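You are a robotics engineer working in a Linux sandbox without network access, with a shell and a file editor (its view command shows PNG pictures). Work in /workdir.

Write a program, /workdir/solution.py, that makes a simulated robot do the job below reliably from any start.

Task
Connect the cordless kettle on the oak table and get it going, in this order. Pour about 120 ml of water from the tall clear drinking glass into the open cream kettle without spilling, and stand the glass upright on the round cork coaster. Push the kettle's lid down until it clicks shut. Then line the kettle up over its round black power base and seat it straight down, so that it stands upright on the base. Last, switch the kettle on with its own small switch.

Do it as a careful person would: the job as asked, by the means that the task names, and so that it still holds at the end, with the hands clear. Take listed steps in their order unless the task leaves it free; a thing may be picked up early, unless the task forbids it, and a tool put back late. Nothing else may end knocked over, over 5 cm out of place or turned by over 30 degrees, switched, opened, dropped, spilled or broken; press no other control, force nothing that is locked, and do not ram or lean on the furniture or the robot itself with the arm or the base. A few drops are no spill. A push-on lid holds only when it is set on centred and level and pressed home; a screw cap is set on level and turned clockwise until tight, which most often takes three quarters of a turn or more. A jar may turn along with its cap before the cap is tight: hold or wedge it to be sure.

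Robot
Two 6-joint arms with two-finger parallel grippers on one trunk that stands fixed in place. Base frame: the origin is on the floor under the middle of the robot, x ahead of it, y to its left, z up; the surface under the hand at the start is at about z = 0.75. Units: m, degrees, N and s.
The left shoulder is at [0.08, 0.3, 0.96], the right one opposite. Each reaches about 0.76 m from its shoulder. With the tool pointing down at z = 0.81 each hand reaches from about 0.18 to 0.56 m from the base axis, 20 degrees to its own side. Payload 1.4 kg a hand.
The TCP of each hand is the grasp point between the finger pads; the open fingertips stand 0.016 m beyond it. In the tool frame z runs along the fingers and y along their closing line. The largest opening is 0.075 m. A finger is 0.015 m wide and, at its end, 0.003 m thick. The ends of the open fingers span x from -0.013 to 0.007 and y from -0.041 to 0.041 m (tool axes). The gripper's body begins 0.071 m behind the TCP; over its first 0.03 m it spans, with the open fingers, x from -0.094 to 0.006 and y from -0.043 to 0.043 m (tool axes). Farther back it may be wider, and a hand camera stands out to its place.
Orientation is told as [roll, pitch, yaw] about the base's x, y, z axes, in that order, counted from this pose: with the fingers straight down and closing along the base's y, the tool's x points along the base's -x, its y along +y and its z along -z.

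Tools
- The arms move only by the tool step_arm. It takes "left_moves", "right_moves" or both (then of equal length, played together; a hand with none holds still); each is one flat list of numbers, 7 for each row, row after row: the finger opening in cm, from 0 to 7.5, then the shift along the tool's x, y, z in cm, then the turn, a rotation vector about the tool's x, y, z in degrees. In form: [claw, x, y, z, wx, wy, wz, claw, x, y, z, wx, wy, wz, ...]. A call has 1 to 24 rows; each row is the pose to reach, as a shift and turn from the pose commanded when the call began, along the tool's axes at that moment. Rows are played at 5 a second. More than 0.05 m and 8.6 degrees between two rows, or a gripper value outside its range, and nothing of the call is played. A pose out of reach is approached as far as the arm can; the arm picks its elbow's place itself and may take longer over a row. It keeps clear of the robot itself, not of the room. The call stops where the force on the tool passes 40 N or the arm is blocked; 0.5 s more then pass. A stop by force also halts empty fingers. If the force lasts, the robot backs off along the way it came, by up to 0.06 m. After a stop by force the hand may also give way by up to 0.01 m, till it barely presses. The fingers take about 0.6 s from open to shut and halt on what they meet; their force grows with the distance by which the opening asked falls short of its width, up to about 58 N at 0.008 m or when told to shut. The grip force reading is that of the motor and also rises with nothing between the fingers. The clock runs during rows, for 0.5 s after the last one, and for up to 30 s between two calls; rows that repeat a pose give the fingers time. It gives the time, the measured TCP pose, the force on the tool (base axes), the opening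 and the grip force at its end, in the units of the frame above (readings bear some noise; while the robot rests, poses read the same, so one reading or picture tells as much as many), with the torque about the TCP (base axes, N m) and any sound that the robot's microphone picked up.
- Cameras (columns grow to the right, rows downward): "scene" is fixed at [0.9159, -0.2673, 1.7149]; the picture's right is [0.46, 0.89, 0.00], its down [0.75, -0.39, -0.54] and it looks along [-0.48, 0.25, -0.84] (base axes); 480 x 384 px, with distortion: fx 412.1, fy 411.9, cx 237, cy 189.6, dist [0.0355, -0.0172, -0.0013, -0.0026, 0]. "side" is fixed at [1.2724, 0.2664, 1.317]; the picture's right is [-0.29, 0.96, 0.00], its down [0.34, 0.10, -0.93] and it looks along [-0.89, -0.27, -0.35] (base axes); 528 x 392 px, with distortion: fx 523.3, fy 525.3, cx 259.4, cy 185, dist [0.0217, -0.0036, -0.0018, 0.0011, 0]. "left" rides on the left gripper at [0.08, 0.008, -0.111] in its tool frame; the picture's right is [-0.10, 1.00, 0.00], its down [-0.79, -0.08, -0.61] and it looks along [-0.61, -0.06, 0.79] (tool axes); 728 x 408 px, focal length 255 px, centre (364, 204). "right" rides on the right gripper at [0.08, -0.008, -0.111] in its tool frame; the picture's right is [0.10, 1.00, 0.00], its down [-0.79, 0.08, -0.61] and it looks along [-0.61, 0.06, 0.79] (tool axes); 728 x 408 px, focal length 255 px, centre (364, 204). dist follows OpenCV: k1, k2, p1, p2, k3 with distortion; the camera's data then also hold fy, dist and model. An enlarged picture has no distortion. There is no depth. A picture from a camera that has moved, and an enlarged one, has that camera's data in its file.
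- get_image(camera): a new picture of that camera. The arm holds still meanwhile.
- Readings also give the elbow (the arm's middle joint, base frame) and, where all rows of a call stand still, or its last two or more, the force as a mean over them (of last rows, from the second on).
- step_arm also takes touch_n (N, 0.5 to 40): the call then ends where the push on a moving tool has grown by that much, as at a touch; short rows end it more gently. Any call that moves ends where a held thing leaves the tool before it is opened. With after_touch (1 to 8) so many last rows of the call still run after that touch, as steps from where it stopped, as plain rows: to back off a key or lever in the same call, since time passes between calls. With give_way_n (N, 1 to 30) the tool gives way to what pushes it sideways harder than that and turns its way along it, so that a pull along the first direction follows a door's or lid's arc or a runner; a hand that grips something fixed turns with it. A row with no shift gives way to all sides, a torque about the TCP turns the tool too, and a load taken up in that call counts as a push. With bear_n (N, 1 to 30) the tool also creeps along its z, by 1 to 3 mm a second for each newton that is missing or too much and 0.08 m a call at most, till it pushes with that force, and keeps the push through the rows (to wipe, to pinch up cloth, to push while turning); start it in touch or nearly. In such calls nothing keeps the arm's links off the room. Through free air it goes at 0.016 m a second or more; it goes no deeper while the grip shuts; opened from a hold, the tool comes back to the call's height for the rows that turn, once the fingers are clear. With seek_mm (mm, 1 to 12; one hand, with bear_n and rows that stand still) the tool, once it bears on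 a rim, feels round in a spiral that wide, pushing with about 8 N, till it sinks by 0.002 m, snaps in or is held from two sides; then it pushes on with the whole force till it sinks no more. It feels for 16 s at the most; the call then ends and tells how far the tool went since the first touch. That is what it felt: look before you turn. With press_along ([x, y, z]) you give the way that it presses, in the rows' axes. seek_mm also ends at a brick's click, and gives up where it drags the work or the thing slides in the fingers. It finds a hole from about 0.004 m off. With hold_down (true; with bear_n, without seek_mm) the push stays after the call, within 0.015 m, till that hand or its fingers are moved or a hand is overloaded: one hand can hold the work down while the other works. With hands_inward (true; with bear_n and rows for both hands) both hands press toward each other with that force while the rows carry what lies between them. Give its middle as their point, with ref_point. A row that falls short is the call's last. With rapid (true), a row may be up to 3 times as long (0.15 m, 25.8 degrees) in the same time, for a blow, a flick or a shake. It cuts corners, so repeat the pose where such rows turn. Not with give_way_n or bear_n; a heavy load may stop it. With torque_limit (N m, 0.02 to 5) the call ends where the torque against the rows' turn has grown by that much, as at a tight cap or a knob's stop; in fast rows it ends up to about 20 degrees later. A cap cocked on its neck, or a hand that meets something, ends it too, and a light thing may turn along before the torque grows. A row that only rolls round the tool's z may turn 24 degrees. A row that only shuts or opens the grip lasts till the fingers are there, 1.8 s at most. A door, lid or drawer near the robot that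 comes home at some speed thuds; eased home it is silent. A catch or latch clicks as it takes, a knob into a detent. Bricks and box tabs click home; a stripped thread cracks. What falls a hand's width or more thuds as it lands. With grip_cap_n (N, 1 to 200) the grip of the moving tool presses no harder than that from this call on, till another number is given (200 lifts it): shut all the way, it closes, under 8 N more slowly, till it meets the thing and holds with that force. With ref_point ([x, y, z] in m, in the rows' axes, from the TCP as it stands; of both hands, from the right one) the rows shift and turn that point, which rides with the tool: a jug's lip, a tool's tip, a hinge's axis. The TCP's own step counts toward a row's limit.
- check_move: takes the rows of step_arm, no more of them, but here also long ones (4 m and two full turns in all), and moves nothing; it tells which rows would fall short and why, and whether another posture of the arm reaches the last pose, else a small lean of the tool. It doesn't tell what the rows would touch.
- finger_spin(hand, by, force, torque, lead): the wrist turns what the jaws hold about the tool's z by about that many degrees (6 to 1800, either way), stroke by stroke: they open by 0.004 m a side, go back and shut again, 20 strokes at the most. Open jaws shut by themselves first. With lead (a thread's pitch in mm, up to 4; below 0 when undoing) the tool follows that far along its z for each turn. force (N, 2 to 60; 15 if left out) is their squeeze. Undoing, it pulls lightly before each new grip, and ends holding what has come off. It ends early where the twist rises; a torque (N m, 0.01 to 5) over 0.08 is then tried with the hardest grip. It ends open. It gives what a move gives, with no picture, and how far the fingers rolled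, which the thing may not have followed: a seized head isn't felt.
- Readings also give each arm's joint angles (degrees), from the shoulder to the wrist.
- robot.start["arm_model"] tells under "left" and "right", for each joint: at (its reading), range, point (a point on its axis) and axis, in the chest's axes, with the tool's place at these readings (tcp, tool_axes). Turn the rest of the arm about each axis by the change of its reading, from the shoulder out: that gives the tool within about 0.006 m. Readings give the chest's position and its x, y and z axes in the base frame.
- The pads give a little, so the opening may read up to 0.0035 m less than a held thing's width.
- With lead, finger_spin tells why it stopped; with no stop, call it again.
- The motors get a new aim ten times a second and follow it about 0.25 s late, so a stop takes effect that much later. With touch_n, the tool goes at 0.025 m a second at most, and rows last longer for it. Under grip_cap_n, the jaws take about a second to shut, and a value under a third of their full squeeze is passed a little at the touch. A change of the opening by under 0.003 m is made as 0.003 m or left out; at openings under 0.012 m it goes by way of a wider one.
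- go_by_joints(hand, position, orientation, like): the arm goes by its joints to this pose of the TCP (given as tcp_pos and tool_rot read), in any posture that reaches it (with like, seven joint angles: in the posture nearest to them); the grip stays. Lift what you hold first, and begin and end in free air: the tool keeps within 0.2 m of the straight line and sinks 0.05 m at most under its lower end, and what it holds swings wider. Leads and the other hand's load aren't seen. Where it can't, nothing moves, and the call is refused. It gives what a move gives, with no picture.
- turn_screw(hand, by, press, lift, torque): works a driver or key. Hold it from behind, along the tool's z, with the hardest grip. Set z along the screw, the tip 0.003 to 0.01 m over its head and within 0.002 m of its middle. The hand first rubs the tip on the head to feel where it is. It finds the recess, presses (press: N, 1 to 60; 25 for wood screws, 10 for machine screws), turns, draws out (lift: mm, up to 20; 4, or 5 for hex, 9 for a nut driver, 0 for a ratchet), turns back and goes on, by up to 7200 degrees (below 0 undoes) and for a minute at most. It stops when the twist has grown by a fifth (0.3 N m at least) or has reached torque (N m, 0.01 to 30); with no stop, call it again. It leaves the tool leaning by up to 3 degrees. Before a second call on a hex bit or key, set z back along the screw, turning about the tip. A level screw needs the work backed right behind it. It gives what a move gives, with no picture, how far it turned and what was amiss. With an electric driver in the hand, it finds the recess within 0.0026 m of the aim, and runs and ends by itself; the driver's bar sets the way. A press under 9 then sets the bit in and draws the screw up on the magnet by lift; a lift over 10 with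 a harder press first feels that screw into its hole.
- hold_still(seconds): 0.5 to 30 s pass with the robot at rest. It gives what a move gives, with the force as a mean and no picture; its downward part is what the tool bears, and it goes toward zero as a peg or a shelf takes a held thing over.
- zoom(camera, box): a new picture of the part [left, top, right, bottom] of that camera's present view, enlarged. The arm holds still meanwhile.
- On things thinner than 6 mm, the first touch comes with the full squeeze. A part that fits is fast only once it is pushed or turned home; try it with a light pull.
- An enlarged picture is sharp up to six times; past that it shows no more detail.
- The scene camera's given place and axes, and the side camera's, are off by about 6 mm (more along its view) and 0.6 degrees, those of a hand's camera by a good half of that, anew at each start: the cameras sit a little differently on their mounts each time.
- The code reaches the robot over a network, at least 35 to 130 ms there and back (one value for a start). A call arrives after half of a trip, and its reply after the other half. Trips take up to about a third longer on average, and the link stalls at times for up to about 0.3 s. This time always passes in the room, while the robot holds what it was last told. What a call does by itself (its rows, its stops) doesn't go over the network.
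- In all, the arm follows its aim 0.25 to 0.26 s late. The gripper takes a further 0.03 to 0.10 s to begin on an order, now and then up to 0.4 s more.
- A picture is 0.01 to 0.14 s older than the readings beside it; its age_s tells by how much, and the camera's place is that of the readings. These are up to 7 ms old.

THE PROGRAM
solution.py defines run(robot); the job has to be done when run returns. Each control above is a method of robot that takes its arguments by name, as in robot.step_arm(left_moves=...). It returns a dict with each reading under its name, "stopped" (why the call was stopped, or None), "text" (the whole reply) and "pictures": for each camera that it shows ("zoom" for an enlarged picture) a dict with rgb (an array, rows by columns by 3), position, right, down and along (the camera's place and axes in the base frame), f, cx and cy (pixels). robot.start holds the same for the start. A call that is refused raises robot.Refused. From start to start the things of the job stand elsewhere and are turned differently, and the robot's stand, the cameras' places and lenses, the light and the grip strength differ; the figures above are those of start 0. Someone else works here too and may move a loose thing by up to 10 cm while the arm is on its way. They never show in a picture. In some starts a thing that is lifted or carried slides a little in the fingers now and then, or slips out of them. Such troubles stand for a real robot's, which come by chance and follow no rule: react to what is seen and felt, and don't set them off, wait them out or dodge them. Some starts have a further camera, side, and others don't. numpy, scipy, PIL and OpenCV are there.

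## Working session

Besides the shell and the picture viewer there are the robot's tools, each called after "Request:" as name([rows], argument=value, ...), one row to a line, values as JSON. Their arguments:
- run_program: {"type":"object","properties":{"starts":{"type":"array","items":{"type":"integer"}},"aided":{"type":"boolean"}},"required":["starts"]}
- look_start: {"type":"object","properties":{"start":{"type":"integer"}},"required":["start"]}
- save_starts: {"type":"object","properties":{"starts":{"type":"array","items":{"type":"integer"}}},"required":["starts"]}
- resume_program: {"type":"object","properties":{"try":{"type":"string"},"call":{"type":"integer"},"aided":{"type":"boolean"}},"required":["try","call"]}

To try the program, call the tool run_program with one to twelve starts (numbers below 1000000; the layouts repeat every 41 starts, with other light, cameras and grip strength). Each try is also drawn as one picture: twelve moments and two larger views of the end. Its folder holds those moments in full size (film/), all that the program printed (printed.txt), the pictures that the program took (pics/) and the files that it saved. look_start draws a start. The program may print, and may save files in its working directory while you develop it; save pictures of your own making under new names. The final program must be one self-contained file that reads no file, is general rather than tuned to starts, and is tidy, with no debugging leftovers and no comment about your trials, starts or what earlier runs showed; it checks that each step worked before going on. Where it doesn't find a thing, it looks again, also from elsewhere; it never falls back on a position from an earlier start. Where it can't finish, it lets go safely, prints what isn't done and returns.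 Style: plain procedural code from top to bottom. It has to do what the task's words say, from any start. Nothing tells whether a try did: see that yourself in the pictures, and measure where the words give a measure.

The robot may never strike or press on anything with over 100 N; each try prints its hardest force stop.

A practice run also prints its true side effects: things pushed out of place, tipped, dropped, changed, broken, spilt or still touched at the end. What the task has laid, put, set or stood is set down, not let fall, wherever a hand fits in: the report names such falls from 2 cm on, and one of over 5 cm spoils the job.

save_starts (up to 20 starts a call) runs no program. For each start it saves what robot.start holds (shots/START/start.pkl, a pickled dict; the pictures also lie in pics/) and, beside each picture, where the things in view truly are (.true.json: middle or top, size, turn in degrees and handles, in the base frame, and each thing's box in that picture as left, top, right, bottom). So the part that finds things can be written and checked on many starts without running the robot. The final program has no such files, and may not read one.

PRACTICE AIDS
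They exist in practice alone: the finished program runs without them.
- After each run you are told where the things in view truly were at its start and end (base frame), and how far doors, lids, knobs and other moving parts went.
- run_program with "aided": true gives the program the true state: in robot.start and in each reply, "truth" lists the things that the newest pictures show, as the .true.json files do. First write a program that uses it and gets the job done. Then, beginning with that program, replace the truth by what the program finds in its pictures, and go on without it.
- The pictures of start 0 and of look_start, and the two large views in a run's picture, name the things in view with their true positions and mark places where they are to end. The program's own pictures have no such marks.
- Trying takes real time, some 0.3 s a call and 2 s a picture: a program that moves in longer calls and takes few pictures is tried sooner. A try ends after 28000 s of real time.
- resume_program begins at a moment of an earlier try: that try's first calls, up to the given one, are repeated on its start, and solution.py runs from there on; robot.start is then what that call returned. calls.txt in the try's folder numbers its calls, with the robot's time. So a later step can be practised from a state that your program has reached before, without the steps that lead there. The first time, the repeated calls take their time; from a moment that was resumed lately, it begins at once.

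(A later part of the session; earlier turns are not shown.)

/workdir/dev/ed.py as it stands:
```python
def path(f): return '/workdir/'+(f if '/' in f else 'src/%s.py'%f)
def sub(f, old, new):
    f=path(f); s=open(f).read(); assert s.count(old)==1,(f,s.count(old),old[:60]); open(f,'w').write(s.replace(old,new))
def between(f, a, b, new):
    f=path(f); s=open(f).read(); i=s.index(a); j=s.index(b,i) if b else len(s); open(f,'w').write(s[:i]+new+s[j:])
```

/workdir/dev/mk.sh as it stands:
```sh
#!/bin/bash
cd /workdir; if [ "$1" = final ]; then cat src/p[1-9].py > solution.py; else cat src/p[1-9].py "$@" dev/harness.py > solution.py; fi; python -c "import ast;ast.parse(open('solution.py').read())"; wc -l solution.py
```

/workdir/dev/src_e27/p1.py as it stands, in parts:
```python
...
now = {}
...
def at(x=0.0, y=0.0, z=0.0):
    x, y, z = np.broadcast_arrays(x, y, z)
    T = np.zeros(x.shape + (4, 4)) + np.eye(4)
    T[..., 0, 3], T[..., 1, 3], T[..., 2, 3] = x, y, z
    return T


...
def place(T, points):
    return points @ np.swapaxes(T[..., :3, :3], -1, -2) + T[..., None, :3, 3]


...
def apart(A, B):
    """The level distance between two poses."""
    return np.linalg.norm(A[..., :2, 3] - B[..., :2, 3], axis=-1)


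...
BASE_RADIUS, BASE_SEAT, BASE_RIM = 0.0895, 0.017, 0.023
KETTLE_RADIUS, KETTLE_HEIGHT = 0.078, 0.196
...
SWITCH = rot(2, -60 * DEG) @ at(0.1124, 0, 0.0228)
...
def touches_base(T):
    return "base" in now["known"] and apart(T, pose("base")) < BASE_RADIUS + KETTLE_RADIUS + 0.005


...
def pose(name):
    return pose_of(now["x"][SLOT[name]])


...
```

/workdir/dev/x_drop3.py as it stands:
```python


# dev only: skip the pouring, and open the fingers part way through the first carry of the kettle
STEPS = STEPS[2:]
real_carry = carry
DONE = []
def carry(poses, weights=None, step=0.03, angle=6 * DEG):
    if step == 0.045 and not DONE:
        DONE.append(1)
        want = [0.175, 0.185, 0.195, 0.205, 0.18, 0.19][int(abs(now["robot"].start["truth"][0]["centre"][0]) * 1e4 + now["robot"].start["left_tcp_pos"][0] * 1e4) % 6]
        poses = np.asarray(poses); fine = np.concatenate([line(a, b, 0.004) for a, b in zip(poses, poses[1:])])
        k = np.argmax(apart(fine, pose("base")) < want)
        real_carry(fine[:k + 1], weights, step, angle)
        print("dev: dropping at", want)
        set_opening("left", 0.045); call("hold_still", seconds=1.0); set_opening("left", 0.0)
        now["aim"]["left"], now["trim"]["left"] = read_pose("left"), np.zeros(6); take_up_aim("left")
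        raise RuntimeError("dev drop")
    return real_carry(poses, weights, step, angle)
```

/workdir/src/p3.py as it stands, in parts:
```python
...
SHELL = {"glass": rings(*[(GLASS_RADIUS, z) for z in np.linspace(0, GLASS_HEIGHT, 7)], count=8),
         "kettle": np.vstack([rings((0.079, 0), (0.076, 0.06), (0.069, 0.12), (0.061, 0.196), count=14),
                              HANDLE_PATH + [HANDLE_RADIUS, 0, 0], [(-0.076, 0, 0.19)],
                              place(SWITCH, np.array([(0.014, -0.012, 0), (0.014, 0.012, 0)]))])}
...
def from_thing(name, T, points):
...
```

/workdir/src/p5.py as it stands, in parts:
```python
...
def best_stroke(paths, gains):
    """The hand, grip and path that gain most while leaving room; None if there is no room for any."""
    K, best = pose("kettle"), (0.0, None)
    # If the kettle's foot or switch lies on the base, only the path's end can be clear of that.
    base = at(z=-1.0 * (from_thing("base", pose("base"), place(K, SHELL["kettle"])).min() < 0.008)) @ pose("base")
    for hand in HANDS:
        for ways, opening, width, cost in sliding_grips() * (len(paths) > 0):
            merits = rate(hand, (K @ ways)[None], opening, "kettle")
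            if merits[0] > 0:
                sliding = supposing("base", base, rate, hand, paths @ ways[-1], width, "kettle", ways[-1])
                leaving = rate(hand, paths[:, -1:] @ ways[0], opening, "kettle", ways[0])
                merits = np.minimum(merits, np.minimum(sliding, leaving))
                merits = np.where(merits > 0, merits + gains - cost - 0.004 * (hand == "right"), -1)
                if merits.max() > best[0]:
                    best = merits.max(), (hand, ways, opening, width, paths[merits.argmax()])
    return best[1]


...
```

Request:
run_program(starts=[8,24,26,9,15,21,37,39], aided=true)

```text
start 8: the program ran to its end; ended at 219 s after 170 calls; force stops 0; side effects: none; picture: runs/053_start8/film.png
truly, at the start (base frame, m): tall glass middle [0.486, -0.117, 0.838], turned -151.0 degrees; kettle middle [0.523, 0.041, 0.848], turned 172.0 degrees; coaster middle [0.581, -0.295, 0.753], turned -94.0 degrees; kettle lid middle [0.501, 0.043, 1.006], turned to 81.8 degrees (shut 0.0, open 82.0); kettle base top [0.545, 0.313, 0.767], turned 65.0 degrees; kettle switch middle [0.512, 0.14, 0.772], turned to 0.0 degrees (shut 0.0, open 14.0); sugar bowl lid middle [0.43, -0.31, 0.826], turned 90.0 degrees; sugar bowl middle [0.43, -0.31, 0.782], turned 90.0 degrees; kettle base middle [0.545, 0.313, 0.761], turned 65.0 degrees; kettle base cord middle [0.468, 0.498, 0.773]; kettle plug middle [0.42, 0.558, 0.89], turned 0.0 degrees; water jug middle [0.45, -0.55, 0.855], turned 120.0 degrees; upholstery button middle [0.675, -0.34, 0.758], turned 90.0 degrees; upholstery button middle [0.67, -0.45, 0.758], turned 90.0 degrees; upholstery button middle [0.72, -0.4, 0.758], turned 90.0 degrees; iron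 plug middle [0.67, 0.558, 0.89], turned 0.0 degrees
truly, at the end (base frame, m): tall glass middle [0.486, -0.117, 0.838], turned -151.0 degrees; kettle middle [0.529, 0.287, 0.864], turned -124.0 degrees; coaster middle [0.581, -0.295, 0.753], turned -94.0 degrees; kettle lid middle [0.545, 0.31, 0.965], turned to -0.0 degrees (shut 0.0, open 82.0); kettle base top [0.547, 0.312, 0.767], turned 63.0 degrees; kettle switch middle [0.436, 0.321, 0.779], turned to 14.0 degrees (shut 0.0, open 14.0); sugar bowl lid middle [0.43, -0.31, 0.826], turned 90.0 degrees; sugar bowl middle [0.43, -0.31, 0.782], turned 90.0 degrees; kettle plug middle [0.42, 0.558, 0.89], turned 0.0 degrees; water jug middle [0.45, -0.55, 0.855], turned 120.0 degrees; kettle base cord middle [0.471, 0.497, 0.773]; kettle base middle [0.547, 0.312, 0.761], turned 63.0 degrees
truly, parts that move: kettle lid turns from 0 (shut) to 82 (open) degrees: 81.8 at the start, -0 to 81.8 on the way, -0 at the end; kettle switch turns from 0 (shut) to 14 (open) degrees: 0 at the start, 0 to 14 on the way, 14 at the end; dial turns from 0 (shut) to 355 (open) degrees: 0 at the start, 0 to 0 on the way, 0 at the end; iron heat dial turns from 0 (shut) to 270 (open) degrees: 0 at the start, 0 to 0 on the way, 0 at the end
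dev: dropping at 0.185
Trouble with seating the kettle on its base: dev drop.
All steps are done.
calls 170 sim 218.5 real 359 cpu 50 MB 304

start 24: the program ran to its end; ended at 218 s after 153 calls; force stops 0; side effects: none; picture: runs/053_start24/film.png
truly, at the start (base frame, m): tall glass middle [0.326, -0.129, 0.838], turned 83.0 degrees; kettle middle [0.493, -0.027, 0.848], turned 86.0 degrees; coaster middle [0.578, -0.206, 0.753], turned -91.0 degrees; kettle lid middle [0.494, -0.005, 1.006], turned to 81.8 degrees (shut 0.0, open 82.0); kettle base top [0.453, 0.382, 0.767], turned 154.0 degrees; kettle switch middle [0.591, -0.009, 0.772], turned to 0.0 degrees (shut 0.0, open 14.0); sugar bowl lid middle [0.38, -0.31, 0.826], turned 90.0 degrees; sugar bowl middle [0.38, -0.31, 0.782], turned 90.0 degrees; kettle base middle [0.453, 0.382, 0.761], turned 154.0 degrees; kettle base cord middle [0.341, 0.479, 0.774]; kettle plug middle [0.37, 0.558, 0.89], turned 0.0 degrees; water jug middle [0.4, -0.55, 0.855], turned 120.0 degrees; upholstery button middle [0.625, -0.34, 0.758], turned 90.0 degrees; upholstery button middle [0.62, -0.45, 0.758], turned 90.0 degrees; upholstery button middle [0.67, -0.4, 0.758], turned 90.0 degrees; iron plug middle [0.62, 0.558, 0.89], turned 0.0 degrees
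truly, at the end (base frame, m): tall glass middle [0.326, -0.129, 0.838], turned 83.0 degrees; kettle middle [0.439, 0.353, 0.864], turned -113.0 degrees; coaster middle [0.578, -0.206, 0.753], turned -91.0 degrees; kettle lid middle [0.451, 0.378, 0.965], turned to -0.0 degrees (shut 0.0, open 82.0); kettle base top [0.453, 0.382, 0.767], turned 154.0 degrees; kettle switch middle [0.342, 0.369, 0.779], turned to 14.0 degrees (shut 0.0, open 14.0); sugar bowl lid middle [0.38, -0.31, 0.826], turned 90.0 degrees; sugar bowl middle [0.38, -0.31, 0.782], turned 90.0 degrees; kettle plug middle [0.37, 0.558, 0.89], turned 0.0 degrees; kettle base cord middle [0.341, 0.479, 0.774]; kettle base middle [0.453, 0.382, 0.761], turned 154.0 degrees; water jug middle [0.4, -0.55, 0.855], turned 120.0 degrees
truly, parts that move: kettle lid turns from 0 (shut) to 82 (open) degrees: 81.8 at the start, -0 to 81.8 on the way, -0 at the end; kettle switch turns from 0 (shut) to 14 (open) degrees: 0 at the start, 0 to 14 on the way, 14 at the end; dial turns from 0 (shut) to 355 (open) degrees: 0 at the start, 0 to 0 on the way, 0 at the end; iron heat dial turns from 0 (shut) to 270 (open) degrees: 0 at the start, 0 to 0 on the way, 0 at the end
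dev: dropping at 0.205
Trouble with seating the kettle on its base: dev drop.
All steps are done.
calls 153 sim 218.4 real 370 cpu 66 MB 291

start 26: the program ran to its end; ended at 297 s after 223 calls; force stops 0; side effects: kettle base was pushed out of place; picture: runs/053_start26/film.png
truly, at the start (base frame, m): tall glass middle [0.441, -0.289, 0.838], turned 143.0 degrees; kettle middle [0.452, -0.068, 0.848], turned 109.0 degrees; coaster middle [0.58, -0.305, 0.753], turned 3.0 degrees; kettle lid middle [0.444, -0.048, 1.006], turned to 81.8 degrees (shut 0.0, open 82.0); kettle base top [0.484, 0.281, 0.767], turned 17.0 degrees; kettle switch middle [0.535, -0.014, 0.772], turned to 0.0 degrees (shut 0.0, open 14.0); kettle plug middle [0.42, 0.458, 0.89], turned 0.0 degrees; kettle base middle [0.484, 0.281, 0.761], turned 17.0 degrees; sugar bowl lid middle [0.43, -0.41, 0.826], turned 90.0 degrees; kettle base cord middle [0.481, 0.42, 0.774]; sugar bowl middle [0.43, -0.41, 0.782], turned 90.0 degrees; iron plug middle [0.67, 0.458, 0.89], turned 0.0 degrees; water jug middle [0.45, -0.65, 0.855], turned 120.0 degrees; upholstery button middle [0.675, -0.44, 0.758], turned 90.0 degrees
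truly, at the end (base frame, m): tall glass middle [0.441, -0.289, 0.838], turned 143.0 degrees; kettle middle [0.514, 0.213, 0.864], turned -140.0 degrees; coaster middle [0.58, -0.305, 0.753], turned 3.0 degrees; kettle lid middle [0.535, 0.23, 0.965], turned to -0.0 degrees (shut 0.0, open 82.0); kettle base top [0.539, 0.23, 0.767], turned 41.0 degrees; kettle switch middle [0.434, 0.27, 0.779], turned to 14.0 degrees (shut 0.0, open 14.0); kettle plug middle [0.42, 0.458, 0.89], turned 0.0 degrees; sugar bowl lid middle [0.43, -0.41, 0.826], turned 90.0 degrees; sugar bowl middle [0.43, -0.41, 0.782], turned 90.0 degrees; kettle base cord middle [0.492, 0.398, 0.776]; kettle base middle [0.539, 0.23, 0.761], turned 41.0 degrees
truly, parts that move: kettle lid turns from 0 (shut) to 82 (open) degrees: 81.8 at the start, -0 to 81.8 on the way, -0 at the end; kettle switch turns from 0 (shut) to 14 (open) degrees: 0 at the start, 0 to 14 on the way, 14 at the end; iron heat dial turns from 0 (shut) to 270 (open) degrees: 0 at the start, 0 to 0 on the way, 0 at the end
dev: dropping at 0.175
Trouble with seating the kettle on its base: dev drop.
All steps are done.
calls 223 sim 296.7 real 474 cpu 71 MB 289

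start 9: the program ran to its end; ended at 321 s after 261 calls; force stops 0; side effects: kettle base was pushed out of place; picture: runs/053_start9/film.png
truly, at the start (base frame, m): tall glass middle [0.392, -0.2, 0.838], turned -8.0 degrees; kettle middle [0.515, -0.046, 0.848], turned -3.0 degrees; coaster middle [0.59, -0.291, 0.753], turned -134.0 degrees; kettle lid middle [0.537, -0.047, 1.006], turned to 81.8 degrees (shut 0.0, open 82.0); kettle base top [0.512, 0.257, 0.767], turned 33.0 degrees; kettle switch middle [0.535, -0.144, 0.772], turned to 0.0 degrees (shut 0.0, open 14.0); sugar bowl lid middle [0.43, -0.41, 0.826], turned 90.0 degrees; kettle plug middle [0.42, 0.458, 0.89], turned 0.0 degrees; sugar bowl middle [0.43, -0.41, 0.782], turned 90.0 degrees; kettle base middle [0.512, 0.257, 0.761], turned 33.0 degrees; kettle base cord middle [0.486, 0.418, 0.774]; iron plug middle [0.67, 0.458, 0.89], turned 0.0 degrees; upholstery button middle [0.675, -0.44, 0.758], turned 90.0 degrees; water jug middle [0.45, -0.65, 0.855], turned 120.0 degrees; upholstery button middle [0.67, -0.55, 0.758], turned 90.0 degrees; upholstery button middle [0.72, -0.5, 0.758], turned 90.0 degrees
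truly, at the end (base frame, m): tall glass middle [0.392, -0.2, 0.838], turned -8.0 degrees; kettle middle [0.527, 0.191, 0.864], turned -139.0 degrees; coaster middle [0.59, -0.291, 0.753], turned -134.0 degrees; kettle lid middle [0.548, 0.209, 0.965], turned to -0.0 degrees (shut 0.0, open 82.0); kettle base top [0.551, 0.213, 0.767], turned 49.0 degrees; kettle switch middle [0.447, 0.248, 0.779], turned to 14.0 degrees (shut 0.0, open 14.0); kettle plug middle [0.42, 0.458, 0.89], turned 0.0 degrees; sugar bowl lid middle [0.43, -0.41, 0.826], turned 90.0 degrees; sugar bowl middle [0.43, -0.41, 0.782], turned 90.0 degrees; kettle base cord middle [0.494, 0.393, 0.777]
truly, parts that move: kettle lid turns from 0 (shut) to 82 (open) degrees: 81.8 at the start, -0 to 82 on the way, -0 at the end; kettle switch turns from 0 (shut) to 14 (open) degrees: 0 at the start, 0 to 14 on the way, 14 at the end; iron heat dial turns from 0 (shut) to 270 (open) degrees: 0 at the start, 0 to 0 on the way, 0 at the end
dev: dropping at 0.175
Trouble with seating the kettle on its base: dev drop.
All steps are done.
calls 261 sim 320.9 real 501 cpu 66 MB 300

start 15: the program ran to its end; ended at 162 s after 131 calls; force stops 0; side effects: none; picture: runs/053_start15/film.png
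truly, at the start (base frame, m): tall glass middle [0.422, -0.278, 0.838], turned 69.0 degrees; kettle middle [0.494, -0.008, 0.848], turned -159.0 degrees; coaster middle [0.611, -0.333, 0.753], turned -83.0 degrees; kettle lid middle [0.474, -0.017, 1.006], turned to 81.8 degrees (shut 0.0, open 82.0); kettle base top [0.458, 0.318, 0.767], turned -162.0 degrees; kettle switch middle [0.437, 0.073, 0.772], turned to 0.0 degrees (shut 0.0, open 14.0); kettle base cord middle [0.382, 0.352, 0.786]; kettle base middle [0.458, 0.318, 0.761], turned -162.0 degrees; kettle plug middle [0.42, 0.458, 0.89], turned 0.0 degrees; sugar bowl lid middle [0.43, -0.41, 0.826], turned 90.0 degrees; sugar bowl middle [0.43, -0.41, 0.782], turned 90.0 degrees; water jug middle [0.45, -0.65, 0.855], turned 120.0 degrees; iron plug middle [0.67, 0.458, 0.89], turned 0.0 degrees; spray bottle middle [0.42, -0.86, 0.885], turned 70.0 degrees; upholstery button middle [0.675, -0.44, 0.758], turned 90.0 degrees; upholstery button middle [0.67, -0.55, 0.758], turned 90.0 degrees
truly, at the end (base frame, m): tall glass middle [0.422, -0.278, 0.838], turned 69.0 degrees; kettle middle [0.441, 0.29, 0.864], turned -126.0 degrees; coaster middle [0.611, -0.333, 0.753], turned -83.0 degrees; kettle lid middle [0.458, 0.312, 0.965], turned to -0.0 degrees (shut 0.0, open 82.0); kettle base top [0.458, 0.318, 0.767], turned -162.0 degrees; kettle switch middle [0.35, 0.327, 0.779], turned to 13.9 degrees (shut 0.0, open 14.0); kettle plug middle [0.42, 0.458, 0.89], turned 0.0 degrees; kettle base cord middle [0.383, 0.353, 0.784]; sugar bowl lid middle [0.43, -0.41, 0.826], turned 90.0 degrees; sugar bowl middle [0.43, -0.41, 0.782], turned 90.0 degrees; kettle base middle [0.458, 0.318, 0.761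], turned -162.0 degrees
truly, parts that move: kettle lid turns from 0 (shut) to 82 (open) degrees: 81.8 at the start, -0 to 81.8 on the way, -0 at the end; kettle switch turns from 0 (shut) to 14 (open) degrees: 0 at the start, 0 to 13.9 on the way, 13.9 at the end; iron heat dial turns from 0 (shut) to 270 (open) degrees: 0 at the start, 0 to 0 on the way, 0 at the end
dev: dropping at 0.175
Trouble with seating the kettle on its base: dev drop.
All steps are done.
calls 131 sim 161.8 real 265 cpu 40 MB 290

start 21: the program ran to its end; ended at 217 s after 167 calls; force stops 0; side effects: none; picture: runs/053_start21/film.png
truly, at the start (base frame, m): tall glass middle [0.441, -0.22, 0.838], turned 157.0 degrees; kettle middle [0.442, -0.044, 0.848], turned 90.0 degrees; coaster middle [0.568, -0.306, 0.753], turned -84.0 degrees; kettle lid middle [0.442, -0.022, 1.006], turned to 81.8 degrees (shut 0.0, open 82.0); kettle base top [0.495, 0.259, 0.767], turned -164.0 degrees; kettle switch middle [0.539, -0.02, 0.772], turned to 0.0 degrees (shut 0.0, open 14.0); kettle base cord middle [0.41, 0.322, 0.789]; kettle plug middle [0.42, 0.458, 0.89], turned 0.0 degrees; kettle base middle [0.495, 0.259, 0.761], turned -164.0 degrees; sugar bowl lid middle [0.43, -0.41, 0.826], turned 90.0 degrees; sugar bowl middle [0.43, -0.41, 0.782], turned 90.0 degrees; iron plug middle [0.67, 0.458, 0.89], turned 0.0 degrees; water jug middle [0.45, -0.65, 0.855], turned 120.0 degrees; upholstery button middle [0.675, -0.44, 0.758], turned 90.0 degrees
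truly, at the end (base frame, m): tall glass middle [0.441, -0.22, 0.838], turned 157.0 degrees; kettle middle [0.475, 0.236, 0.864], turned -129.0 degrees; coaster middle [0.568, -0.306, 0.753], turned -84.0 degrees; kettle lid middle [0.493, 0.257, 0.965], turned to -0.0 degrees (shut 0.0, open 82.0); kettle base top [0.495, 0.259, 0.767], turned -164.0 degrees; kettle switch middle [0.386, 0.278, 0.779], turned to 14.0 degrees (shut 0.0, open 14.0); kettle plug middle [0.42, 0.458, 0.89], turned 0.0 degrees; kettle base cord middle [0.409, 0.322, 0.789]; sugar bowl lid middle [0.43, -0.41, 0.826], turned 90.0 degrees; sugar bowl middle [0.43, -0.41, 0.782], turned 90.0 degrees; kettle base middle [0.495, 0.259, 0.761], turned -164.0 degrees
truly, parts that move: kettle lid turns from 0 (shut) to 82 (open) degrees: 81.8 at the start, -0 to 81.8 on the way, -0 at the end; kettle switch turns from 0 (shut) to 14 (open) degrees: 0 at the start, 0 to 14 on the way, 14 at the end; iron heat dial turns from 0 (shut) to 270 (open) degrees: 0 at the start, 0 to 0 on the way, 0 at the end
Trouble with seating the kettle on its base: the left arm stopped: stopped in row 7 (left hand): the held thing left the tool; the commanded pose is now the measured one.
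All steps are done.
calls 167 sim 217.1 real 356 cpu 48 MB 287

start 37: the program ran to its end; ended at 263 s after 193 calls; force stops 0; side effects: none; picture: runs/053_start37/film.png
truly, at the start (base frame, m): tall glass middle [0.483, -0.263, 0.838], turned 168.0 degrees; kettle middle [0.532, 0.006, 0.848], turned -18.0 degrees; coaster middle [0.644, -0.334, 0.753], turned -90.0 degrees; kettle lid middle [0.553, 0.0, 1.006], turned to 81.8 degrees (shut 0.0, open 82.0); kettle base top [0.524, 0.286, 0.767], turned 28.0 degrees; kettle switch middle [0.525, -0.093, 0.772], turned to 0.0 degrees (shut 0.0, open 14.0); kettle base middle [0.524, 0.286, 0.761], turned 28.0 degrees; sugar bowl lid middle [0.48, -0.36, 0.826], turned 90.0 degrees; kettle plug middle [0.47, 0.508, 0.89], turned 0.0 degrees; sugar bowl middle [0.48, -0.36, 0.782], turned 90.0 degrees; kettle base cord middle [0.52, 0.455, 0.774]; water jug middle [0.5, -0.6, 0.855], turned 120.0 degrees; iron plug middle [0.72, 0.508, 0.89], turned 0.0 degrees; upholstery button middle [0.725, -0.39, 0.758], turned 90.0 degrees
truly, at the end (base frame, m): tall glass middle [0.483, -0.263, 0.838], turned 168.0 degrees; kettle middle [0.505, 0.263, 0.864], turned -124.0 degrees; coaster middle [0.644, -0.334, 0.753], turned -90.0 degrees; kettle lid middle [0.521, 0.286, 0.965], turned to -0.0 degrees (shut 0.0, open 82.0); kettle base top [0.524, 0.286, 0.767], turned 28.0 degrees; kettle switch middle [0.413, 0.297, 0.779], turned to 14.0 degrees (shut 0.0, open 14.0); sugar bowl lid middle [0.48, -0.36, 0.826], turned 90.0 degrees; kettle plug middle [0.47, 0.508, 0.89], turned 0.0 degrees; sugar bowl middle [0.48, -0.36, 0.782], turned 90.0 degrees; kettle base middle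 [0.524, 0.286, 0.761], turned 28.0 degrees; kettle base cord middle [0.52, 0.455, 0.774]
truly, parts that move: kettle lid turns from 0 (shut) to 82 (open) degrees: 81.8 at the start, -0 to 81.9 on the way, -0 at the end; kettle switch turns from 0 (shut) to 14 (open) degrees: 0 at the start, 0 to 14 on the way, 14 at the end; iron heat dial turns from 0 (shut) to 270 (open) degrees: 0 at the start, 0 to 0 on the way, 0 at the end
dev: dropping at 0.205
Trouble with seating the kettle on its base: dev drop.
All steps are done.
calls 193 sim 262.8 real 400 cpu 72 MB 302

start 39: the program ran to its end; ended at 385 s after 313 calls; force stops 0; side effects: none; picture: runs/053_start39/film.png
truly, at the start (base frame, m): tall glass middle [0.333, -0.079, 0.838], turned 31.0 degrees; kettle middle [0.492, 0.101, 0.848], turned 103.0 degrees; coaster middle [0.529, -0.172, 0.753], turned 171.0 degrees; kettle lid middle [0.487, 0.122, 1.006], turned to 81.8 degrees (shut 0.0, open 82.0); kettle base top [0.409, 0.366, 0.767], turned -4.0 degrees; kettle switch middle [0.581, 0.146, 0.772], turned to 0.0 degrees (shut 0.0, open 14.0); sugar bowl lid middle [0.38, -0.31, 0.826], turned 90.0 degrees; sugar bowl middle [0.38, -0.31, 0.782], turned 90.0 degrees; kettle base middle [0.409, 0.366, 0.761], turned -4.0 degrees; kettle base cord middle [0.441, 0.495, 0.777]; kettle plug middle [0.37, 0.558, 0.89], turned 0.0 degrees; upholstery button middle [0.625, -0.34, 0.758], turned 90.0 degrees; water jug middle [0.4, -0.55, 0.855], turned 120.0 degrees; upholstery button middle [0.62, -0.45, 0.758], turned 90.0 degrees; upholstery button middle [0.67, -0.4, 0.758], turned 90.0 degrees; iron plug middle [0.62, 0.558, 0.89], turned 0.0 degrees
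truly, at the end (base frame, m): tall glass middle [0.333, -0.079, 0.838], turned 31.0 degrees; kettle middle [0.392, 0.341, 0.864], turned -114.0 degrees; coaster middle [0.529, -0.172, 0.753], turned 171.0 degrees; kettle lid middle [0.404, 0.367, 0.965], turned to -0.0 degrees (shut 0.0, open 82.0); kettle base top [0.408, 0.369, 0.767], turned -4.0 degrees; kettle switch middle [0.295, 0.358, 0.779], turned to 14.0 degrees (shut 0.0, open 14.0); sugar bowl lid middle [0.38, -0.31, 0.826], turned 90.0 degrees; sugar bowl middle [0.38, -0.31, 0.782], turned 90.0 degrees; kettle plug middle [0.37, 0.558, 0.89], turned 0.0 degrees; kettle base middle [0.408, 0.369, 0.761], turned -4.0 degrees; water jug middle [0.4, -0.55, 0.855], turned 120.0 degrees; kettle base cord middle [0.44, 0.498, 0.776]
truly, parts that move: kettle lid turns from 0 (shut) to 82 (open) degrees: 81.8 at the start, -0 to 81.8 on the way, -0 at the end; kettle switch turns from 0 (shut) to 14 (open) degrees: 0 at the start, 0 to 14 on the way, 14 at the end; dial turns from 0 (shut) to 355 (open) degrees: 0 at the start, 0 to 0 on the way, 0 at the end; iron heat dial turns from 0 (shut) to 270 (open) degrees: 0 at the start, 0 to 0 on the way, 0 at the end
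dev: dropping at 0.18
Trouble with seating the kettle on its base: dev drop.
Trouble with seating the kettle on its base: the kettle cannot be brought to a handy place.
All steps are done.
calls 313 sim 385.4 real 599 cpu 86 MB 298
```

```bash
cd /workdir; for s in 26 9 39; do echo == $s; awk '/find kettle/{n++} n>=2' runs/053_start$s/trace.txt | grep -E "find (kettle|base)|grasp|let_go|carry|RAISED|observe base" | sed -E 's/(le|ri|sc|si):-?[0-9.]+ //g' | cut -c1-150 | head -24; done
```

```text
== 26
#98 121s find kettle True est [0.482 0.102 0.75 ] y141 t0.0 | true err [-7. -2.] foot 0.750 y141 t0.0 age 0
#98 121s find base True est [0.477 0.279 0.75 ] y0 t0.0 | true err [-7. -2.] foot 0.750 y17 t0.0 age 0
#108 140s grasp left kettle grip [120.  -0. 108.] down 29.9 roll 0.2 w 0.0222
#109 143s carry W 0.0 lag 16mm est [0.468 0.033 0.745] y97 t3.9 | true err [-50. -24.] foot 0.750 y126 t0.0 age 0
#110 145s carry W 0.0 lag 3mm est [0.469 0.033 0.748] y98 t2.1 | true err [-51. -24.] foot 0.747 y127 t2.0 age 0
#114 145s find kettle True est [0.531 0.061 0.75 ] y128 t0.0 | true err [-7. -2.] foot 0.747 y127 t2.0 age 0
#115 162s carry W 0.0 lag 10mm est [0.518 0.044 0.752] y114 t0.5 | true err [-15.  -7.] foot 0.748 y118 t3.0 age 0
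#118 166s let_go 
#133 184s grasp left kettle grip [121.  -1. 108.] down 30.0 roll 0.2 w 0.0225
#134 186s carry W 0.0 lag 22mm est [0.513 0.036 0.749] y98 t3.8 | true err [-22.  -6.] foot 0.749 y105 t3.0 age 0
#135 188s carry W 0.0 lag 3mm est [0.513 0.039 0.746] y98 t1.3 | true err [-21.  -3.] foot 0.750 y106 t0.0 age 0
#138 191s carry W 0.0 lag 22mm est [0.51  0.033 0.752] y98 t3.1 | true err [-21.  -7.] foot 0.748 y104 t4.0 age 0
#139 193s carry W 0.0 lag 4mm est [0.514 0.035 0.749] y98 t0.7 | true err [-19.  -5.] foot 0.750 y105 t0.0 age 0
#142 197s let_go 
#156 214s grasp left kettle grip [121.   0. 108.] down 30.2 roll -0.0 w 0.0225
#157 215s carry W 0.0 lag 29mm est [0.513 0.034 0.751] y98 t3.6 | true err [-19.  -6.] foot 0.748 y104 t3.0 age 0
#158 218s carry W 0.0 lag 9mm est [0.515 0.036 0.748] y98 t1.2 | true err [-17.  -4.] foot 0.750 y104 t0.0 age 0
#161 220s carry W 0.0 lag 25mm est [0.507 0.029 0.752] y97 t2.7 | true err [-15.  -4.] foot 0.748 y100 t3.0 age 0
#162 222s carry W 0.0 lag 9mm est [0.51  0.031 0.749] y98 t0.8 | true err [-13.  -3.] foot 0.750 y101 t0.0 age 0
#165 226s let_go 
#173 234s find base True est [0.531 0.229 0.75 ] y0 t0.0 | true err [-8. -1.] foot 0.750 y41 t0.0 age 0
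#173 234s observe base 75mm est [0.531 0.229 0.75 ] y0 t0.0 | true err [-8. -1.] foot 0.750 y41 t0.0 age 0
#187 251s grasp left kettle grip [ 77.   1. 133.] down 51.7 roll -0.5 w 0.0202
#188 254s carry W 11.3 lag 78mm est [0.515 0.03  0.781] y100 t0.8 | true err [-6. -1.] foot 0.773 y100 t1.0 age 0
== 9
#118 142s find kettle True est [0.483 0.08  0.75 ] y129 t0.0 | true err [ 5. -1.] foot 0.750 y130 t0.0 age 0
#118 142s find base True est [0.518 0.255 0.75 ] y0 t0.0 | true err [ 6. -2.] foot 0.750 y33 t0.0 age 0
#128 163s grasp left kettle grip [120.   0. 110.] down 30.0 roll 0.0 w 0.0224
#129 166s carry W 0.0 lag 18mm est [0.48  0.042 0.744] y98 t3.2 | true err [-17. -10.] foot 0.750 y113 t0.0 age 0
#130 168s carry W 0.0 lag 2mm est [0.482 0.041 0.749] y98 t1.0 | true err [-17.  -7.] foot 0.750 y113 t0.0 age 0
#133 170s carry W 0.0 lag 12mm est [0.482 0.039 0.746] y99 t2.2 | true err [-16. -11.] foot 0.750 y113 t0.0 age 0
#136 175s let_go 
#153 192s grasp left kettle grip [122.   0. 106.] down 45.4 roll -0.0 w 0.0227
#154 194s carry W 0.0 lag 19mm est [0.48  0.042 0.743] y99 t3.8 | true err [-16. -10.] foot 0.750 y113 t0.0 age 0
#155 196s carry W 0.0 lag 5mm est [0.481 0.045 0.745] y100 t1.5 | true err [-16.  -8.] foot 0.746 y113 t2.0 age 0
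#158 199s carry W 0.0 lag 25mm est [0.506 0.039 0.752] y99 t1.6 | true err [10. -2.] foot 0.749 y113 t2.0 age 0
#161 203s let_go 
#175 219s grasp left kettle grip [121.  -0. 107.] down 30.5 roll -0.0 w 0.0224
#176 221s carry W 0.0 lag 8mm est [0.488 0.032 0.743] y98 t2.3 | true err [-12.  -6.] foot 0.750 y108 t0.0 age 0
#179 224s carry W 0.0 lag 13mm est [0.495 0.032 0.746] y98 t1.7 | true err [-6. -3.] foot 0.750 y104 t0.0 age 0
#182 228s let_go 
#196 244s grasp left kettle grip [122.   0. 107.] down 30.3 roll -0.2 w 0.0224
#197 246s carry W 0.0 lag 18mm est [0.5   0.033 0.747] y98 t1.7 | true err [-2. -2.] foot 0.750 y101 t0.0 age 0
#200 248s carry W 0.0 lag 19mm est [0.501 0.029 0.75 ] y97 t1.4 | true err [ 1. -3.] foot 0.749 y99 t1.0 age 0
#203 252s let_go 
#211 260s find base True est [0.555 0.211 0.75 ] y0 t0.0 | true err [ 4. -2.] foot 0.750 y49 t0.0 age 0
#211 260s observe base 59mm est [0.555 0.211 0.75 ] y0 t0.0 | true err [ 4. -2.] foot 0.750 y49 t0.0 age 0
#225 276s grasp left kettle grip [ 78.   2. 134.] down 51.9 roll -1.3 w 0.0203
#226 279s carry W 11.3 lag 76mm est [0.504 0.028 0.78 ] y100 t1.0 | true err [ 6. -2.] foot 0.775 y101 t2.0 age 0
== 39
#75 89s find kettle True est [0.456 0.188 0.75 ] y163 t0.0 | true err [-7. -7.] foot 0.750 y163 t0.0 age 0
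#75 89s find base True est [0.4   0.359 0.75 ] y-0 t0.0 | true err [-9. -7.] foot 0.750 y-4 t0.0 age 0
#85 109s grasp left kettle grip [119.   0. 109.] down 44.7 roll 0.9 w 0.0232
#86 113s carry W 0.0 lag 23mm est [0.502 0.048 0.747] y101 t1.5 | true err [-41. -11.] foot 0.750 y120 t0.0 age 0
#89 117s carry W 0.0 lag 26mm est [0.517 0.037 0.756] y100 t3.2 | true err [-28. -10.] foot 0.749 y112 t4.0 age 0
#90 119s carry W 0.0 lag 4mm est [0.519 0.04  0.752] y101 t1.2 | true err [-26. -10.] foot 0.750 y113 t0.0 age 0
#93 123s let_go 
#107 138s grasp left kettle grip [120.  -0. 109.] down 30.0 roll -0.3 w 0.0220
#108 140s carry W 0.0 lag 20mm est [0.505 0.038 0.747] y98 t2.7 | true err [-35. -18.] foot 0.749 y116 t2.0 age 0
#109 142s carry W 0.0 lag 3mm est [0.505 0.04  0.748] y99 t1.1 | true err [-35. -15.] foot 0.750 y116 t0.0 age 0
#112 145s carry W 0.0 lag 17mm est [0.515 0.034 0.754] y102 t1.5 | true err [-27. -14.] foot 0.749 y112 t4.0 age 0
#115 149s let_go 
#128 164s grasp left kettle grip [119.  -0. 108.] down 30.1 roll -0.1 w 0.0220
#129 166s carry W 0.0 lag 17mm est [0.501 0.035 0.748] y98 t2.4 | true err [-38. -19.] foot 0.750 y116 t2.0 age 0
#134 170s carry W 0.0 lag 21mm est [0.508 0.032 0.756] y97 t2.8 | true err [-25. -13.] foot 0.749 y115 t8.0 age 0
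#135 172s carry W 0.0 lag 6mm est [0.51  0.034 0.753] y99 t1.2 | true err [-23. -13.] foot 0.749 y116 t3.0 age 0
#138 176s let_go 
#142 176s find kettle True est [0.54  0.049 0.75 ] y119 t0.0 | true err [-8. -6.] foot 0.750 y118 t0.0 age 0
#153 193s grasp left kettle grip [121.  -1. 110.] down 30.0 roll 0.1 w 0.0224
#154 195s carry W 0.0 lag 18mm est [0.506 0.035 0.748] y98 t3.1 | true err [-33. -14.] foot 0.748 y112 t3.0 age 0
#155 197s carry W 0.0 lag 2mm est [0.509 0.037 0.747] y98 t1.4 | true err [-30. -12.] foot 0.750 y113 t0.0 age 0
#158 200s carry W 0.0 lag 16mm est [0.503 0.029 0.754] y98 t1.3 | true err [-32. -14.] foot 0.749 y111 t4.0 age 0
#161 204s let_go 
#175 213s find kettle True est [0.539 0.043 0.75 ] y115 t0.0 | true err [-8. -5.] foot 0.750 y115 t0.0 age 0
```

View /workdir/runs/053_start26/film.png

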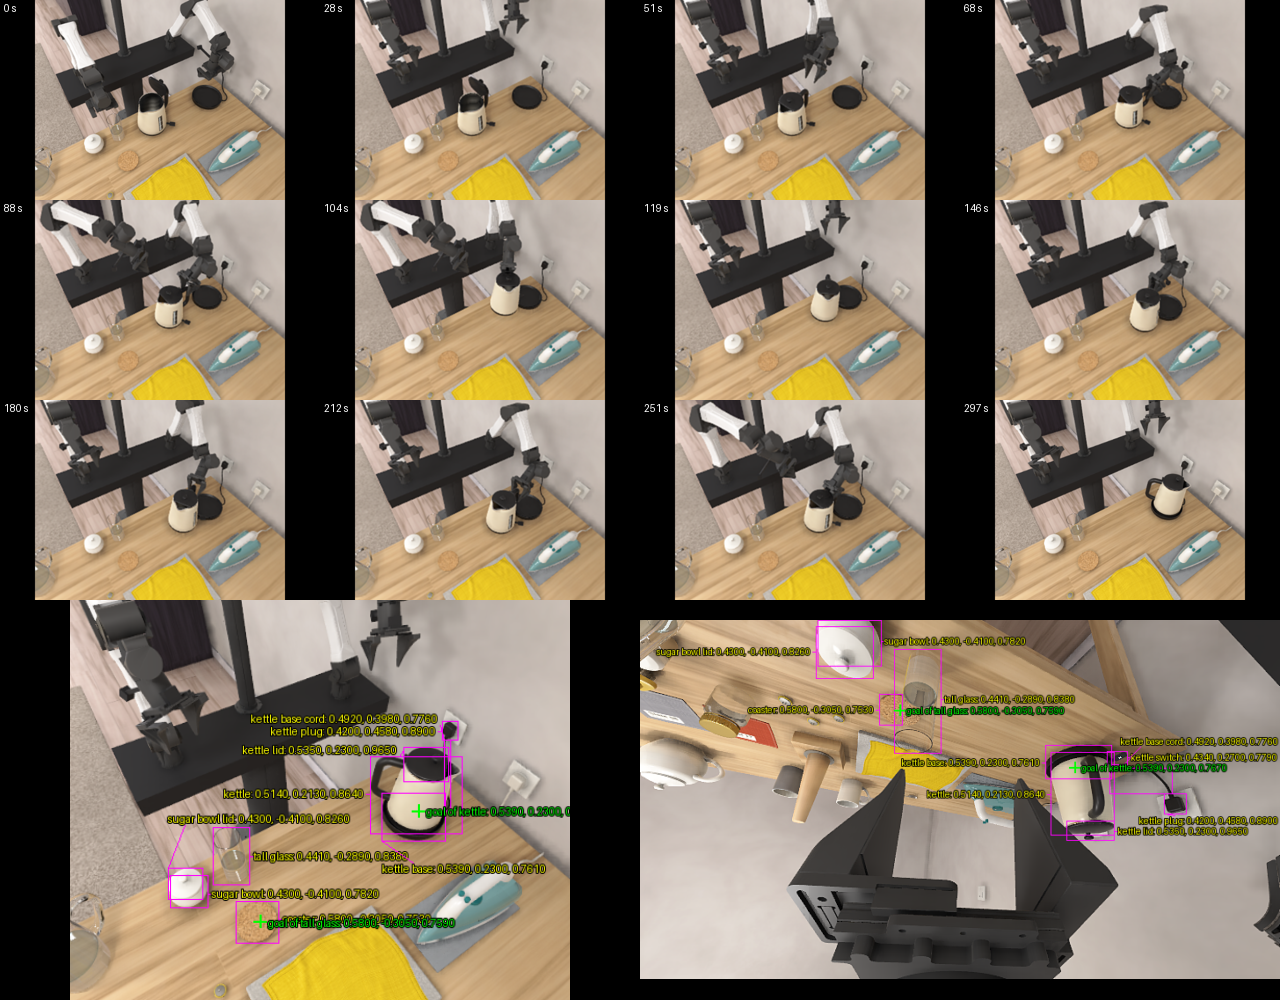

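```bash
cd /workdir/dev; grep -n "touches_base" ../src/*.py | cut -c1-150; cat > e30.py <<'EOF'
from ed import *
sub('p1','''    return "base" in now["known"] and apart(T, pose("base")) < BASE_RADIUS + KETTLE_RADIUS + 0.005
''','''    """Whether a kettle at T has its foot or its switch on the base."""
    gap = min(apart(T, pose("base")) - KETTLE_RADIUS, apart(T @ SWITCH, pose("base")) - 0.016) - BASE_RADIUS
    return "base" in now["known"] and gap < 0.005
''')
sub('p5','''    # If the kettle's foot or switch lies on the base, only the path's end can be clear of that.
    base = at(z=-1.0 * (from_thing("base", pose("base"), place(K, SHELL["kettle"])).min() < 0.008)) @ pose("base")
''','''    # If the kettle lies on the base, only the path's end can be clear of that.
    base = at(z=-1.0 * touches_base(K)) @ pose("base")
''')
EOF
python e30.py; cd ..; dev/mk.sh dev/x_drop3.py
```

```text
../src/p1.py:318:def touches_base(T):
../src/p1.py:326:    if name == "kettle" and touches_base(T):
../src/p5.py:11:    slopes = [30, 45, 60] if touches_base(pose("kettle")) else [30, 45]
../src/p5.py:534:    if touches_base(pose("kettle")) and taking_merit() < 0:
../src/p5.py:536:    if not touches_base(pose("kettle")):
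../src/p5.py:540:    if not touches_base(pose("kettle")):
2094 solution.py
```

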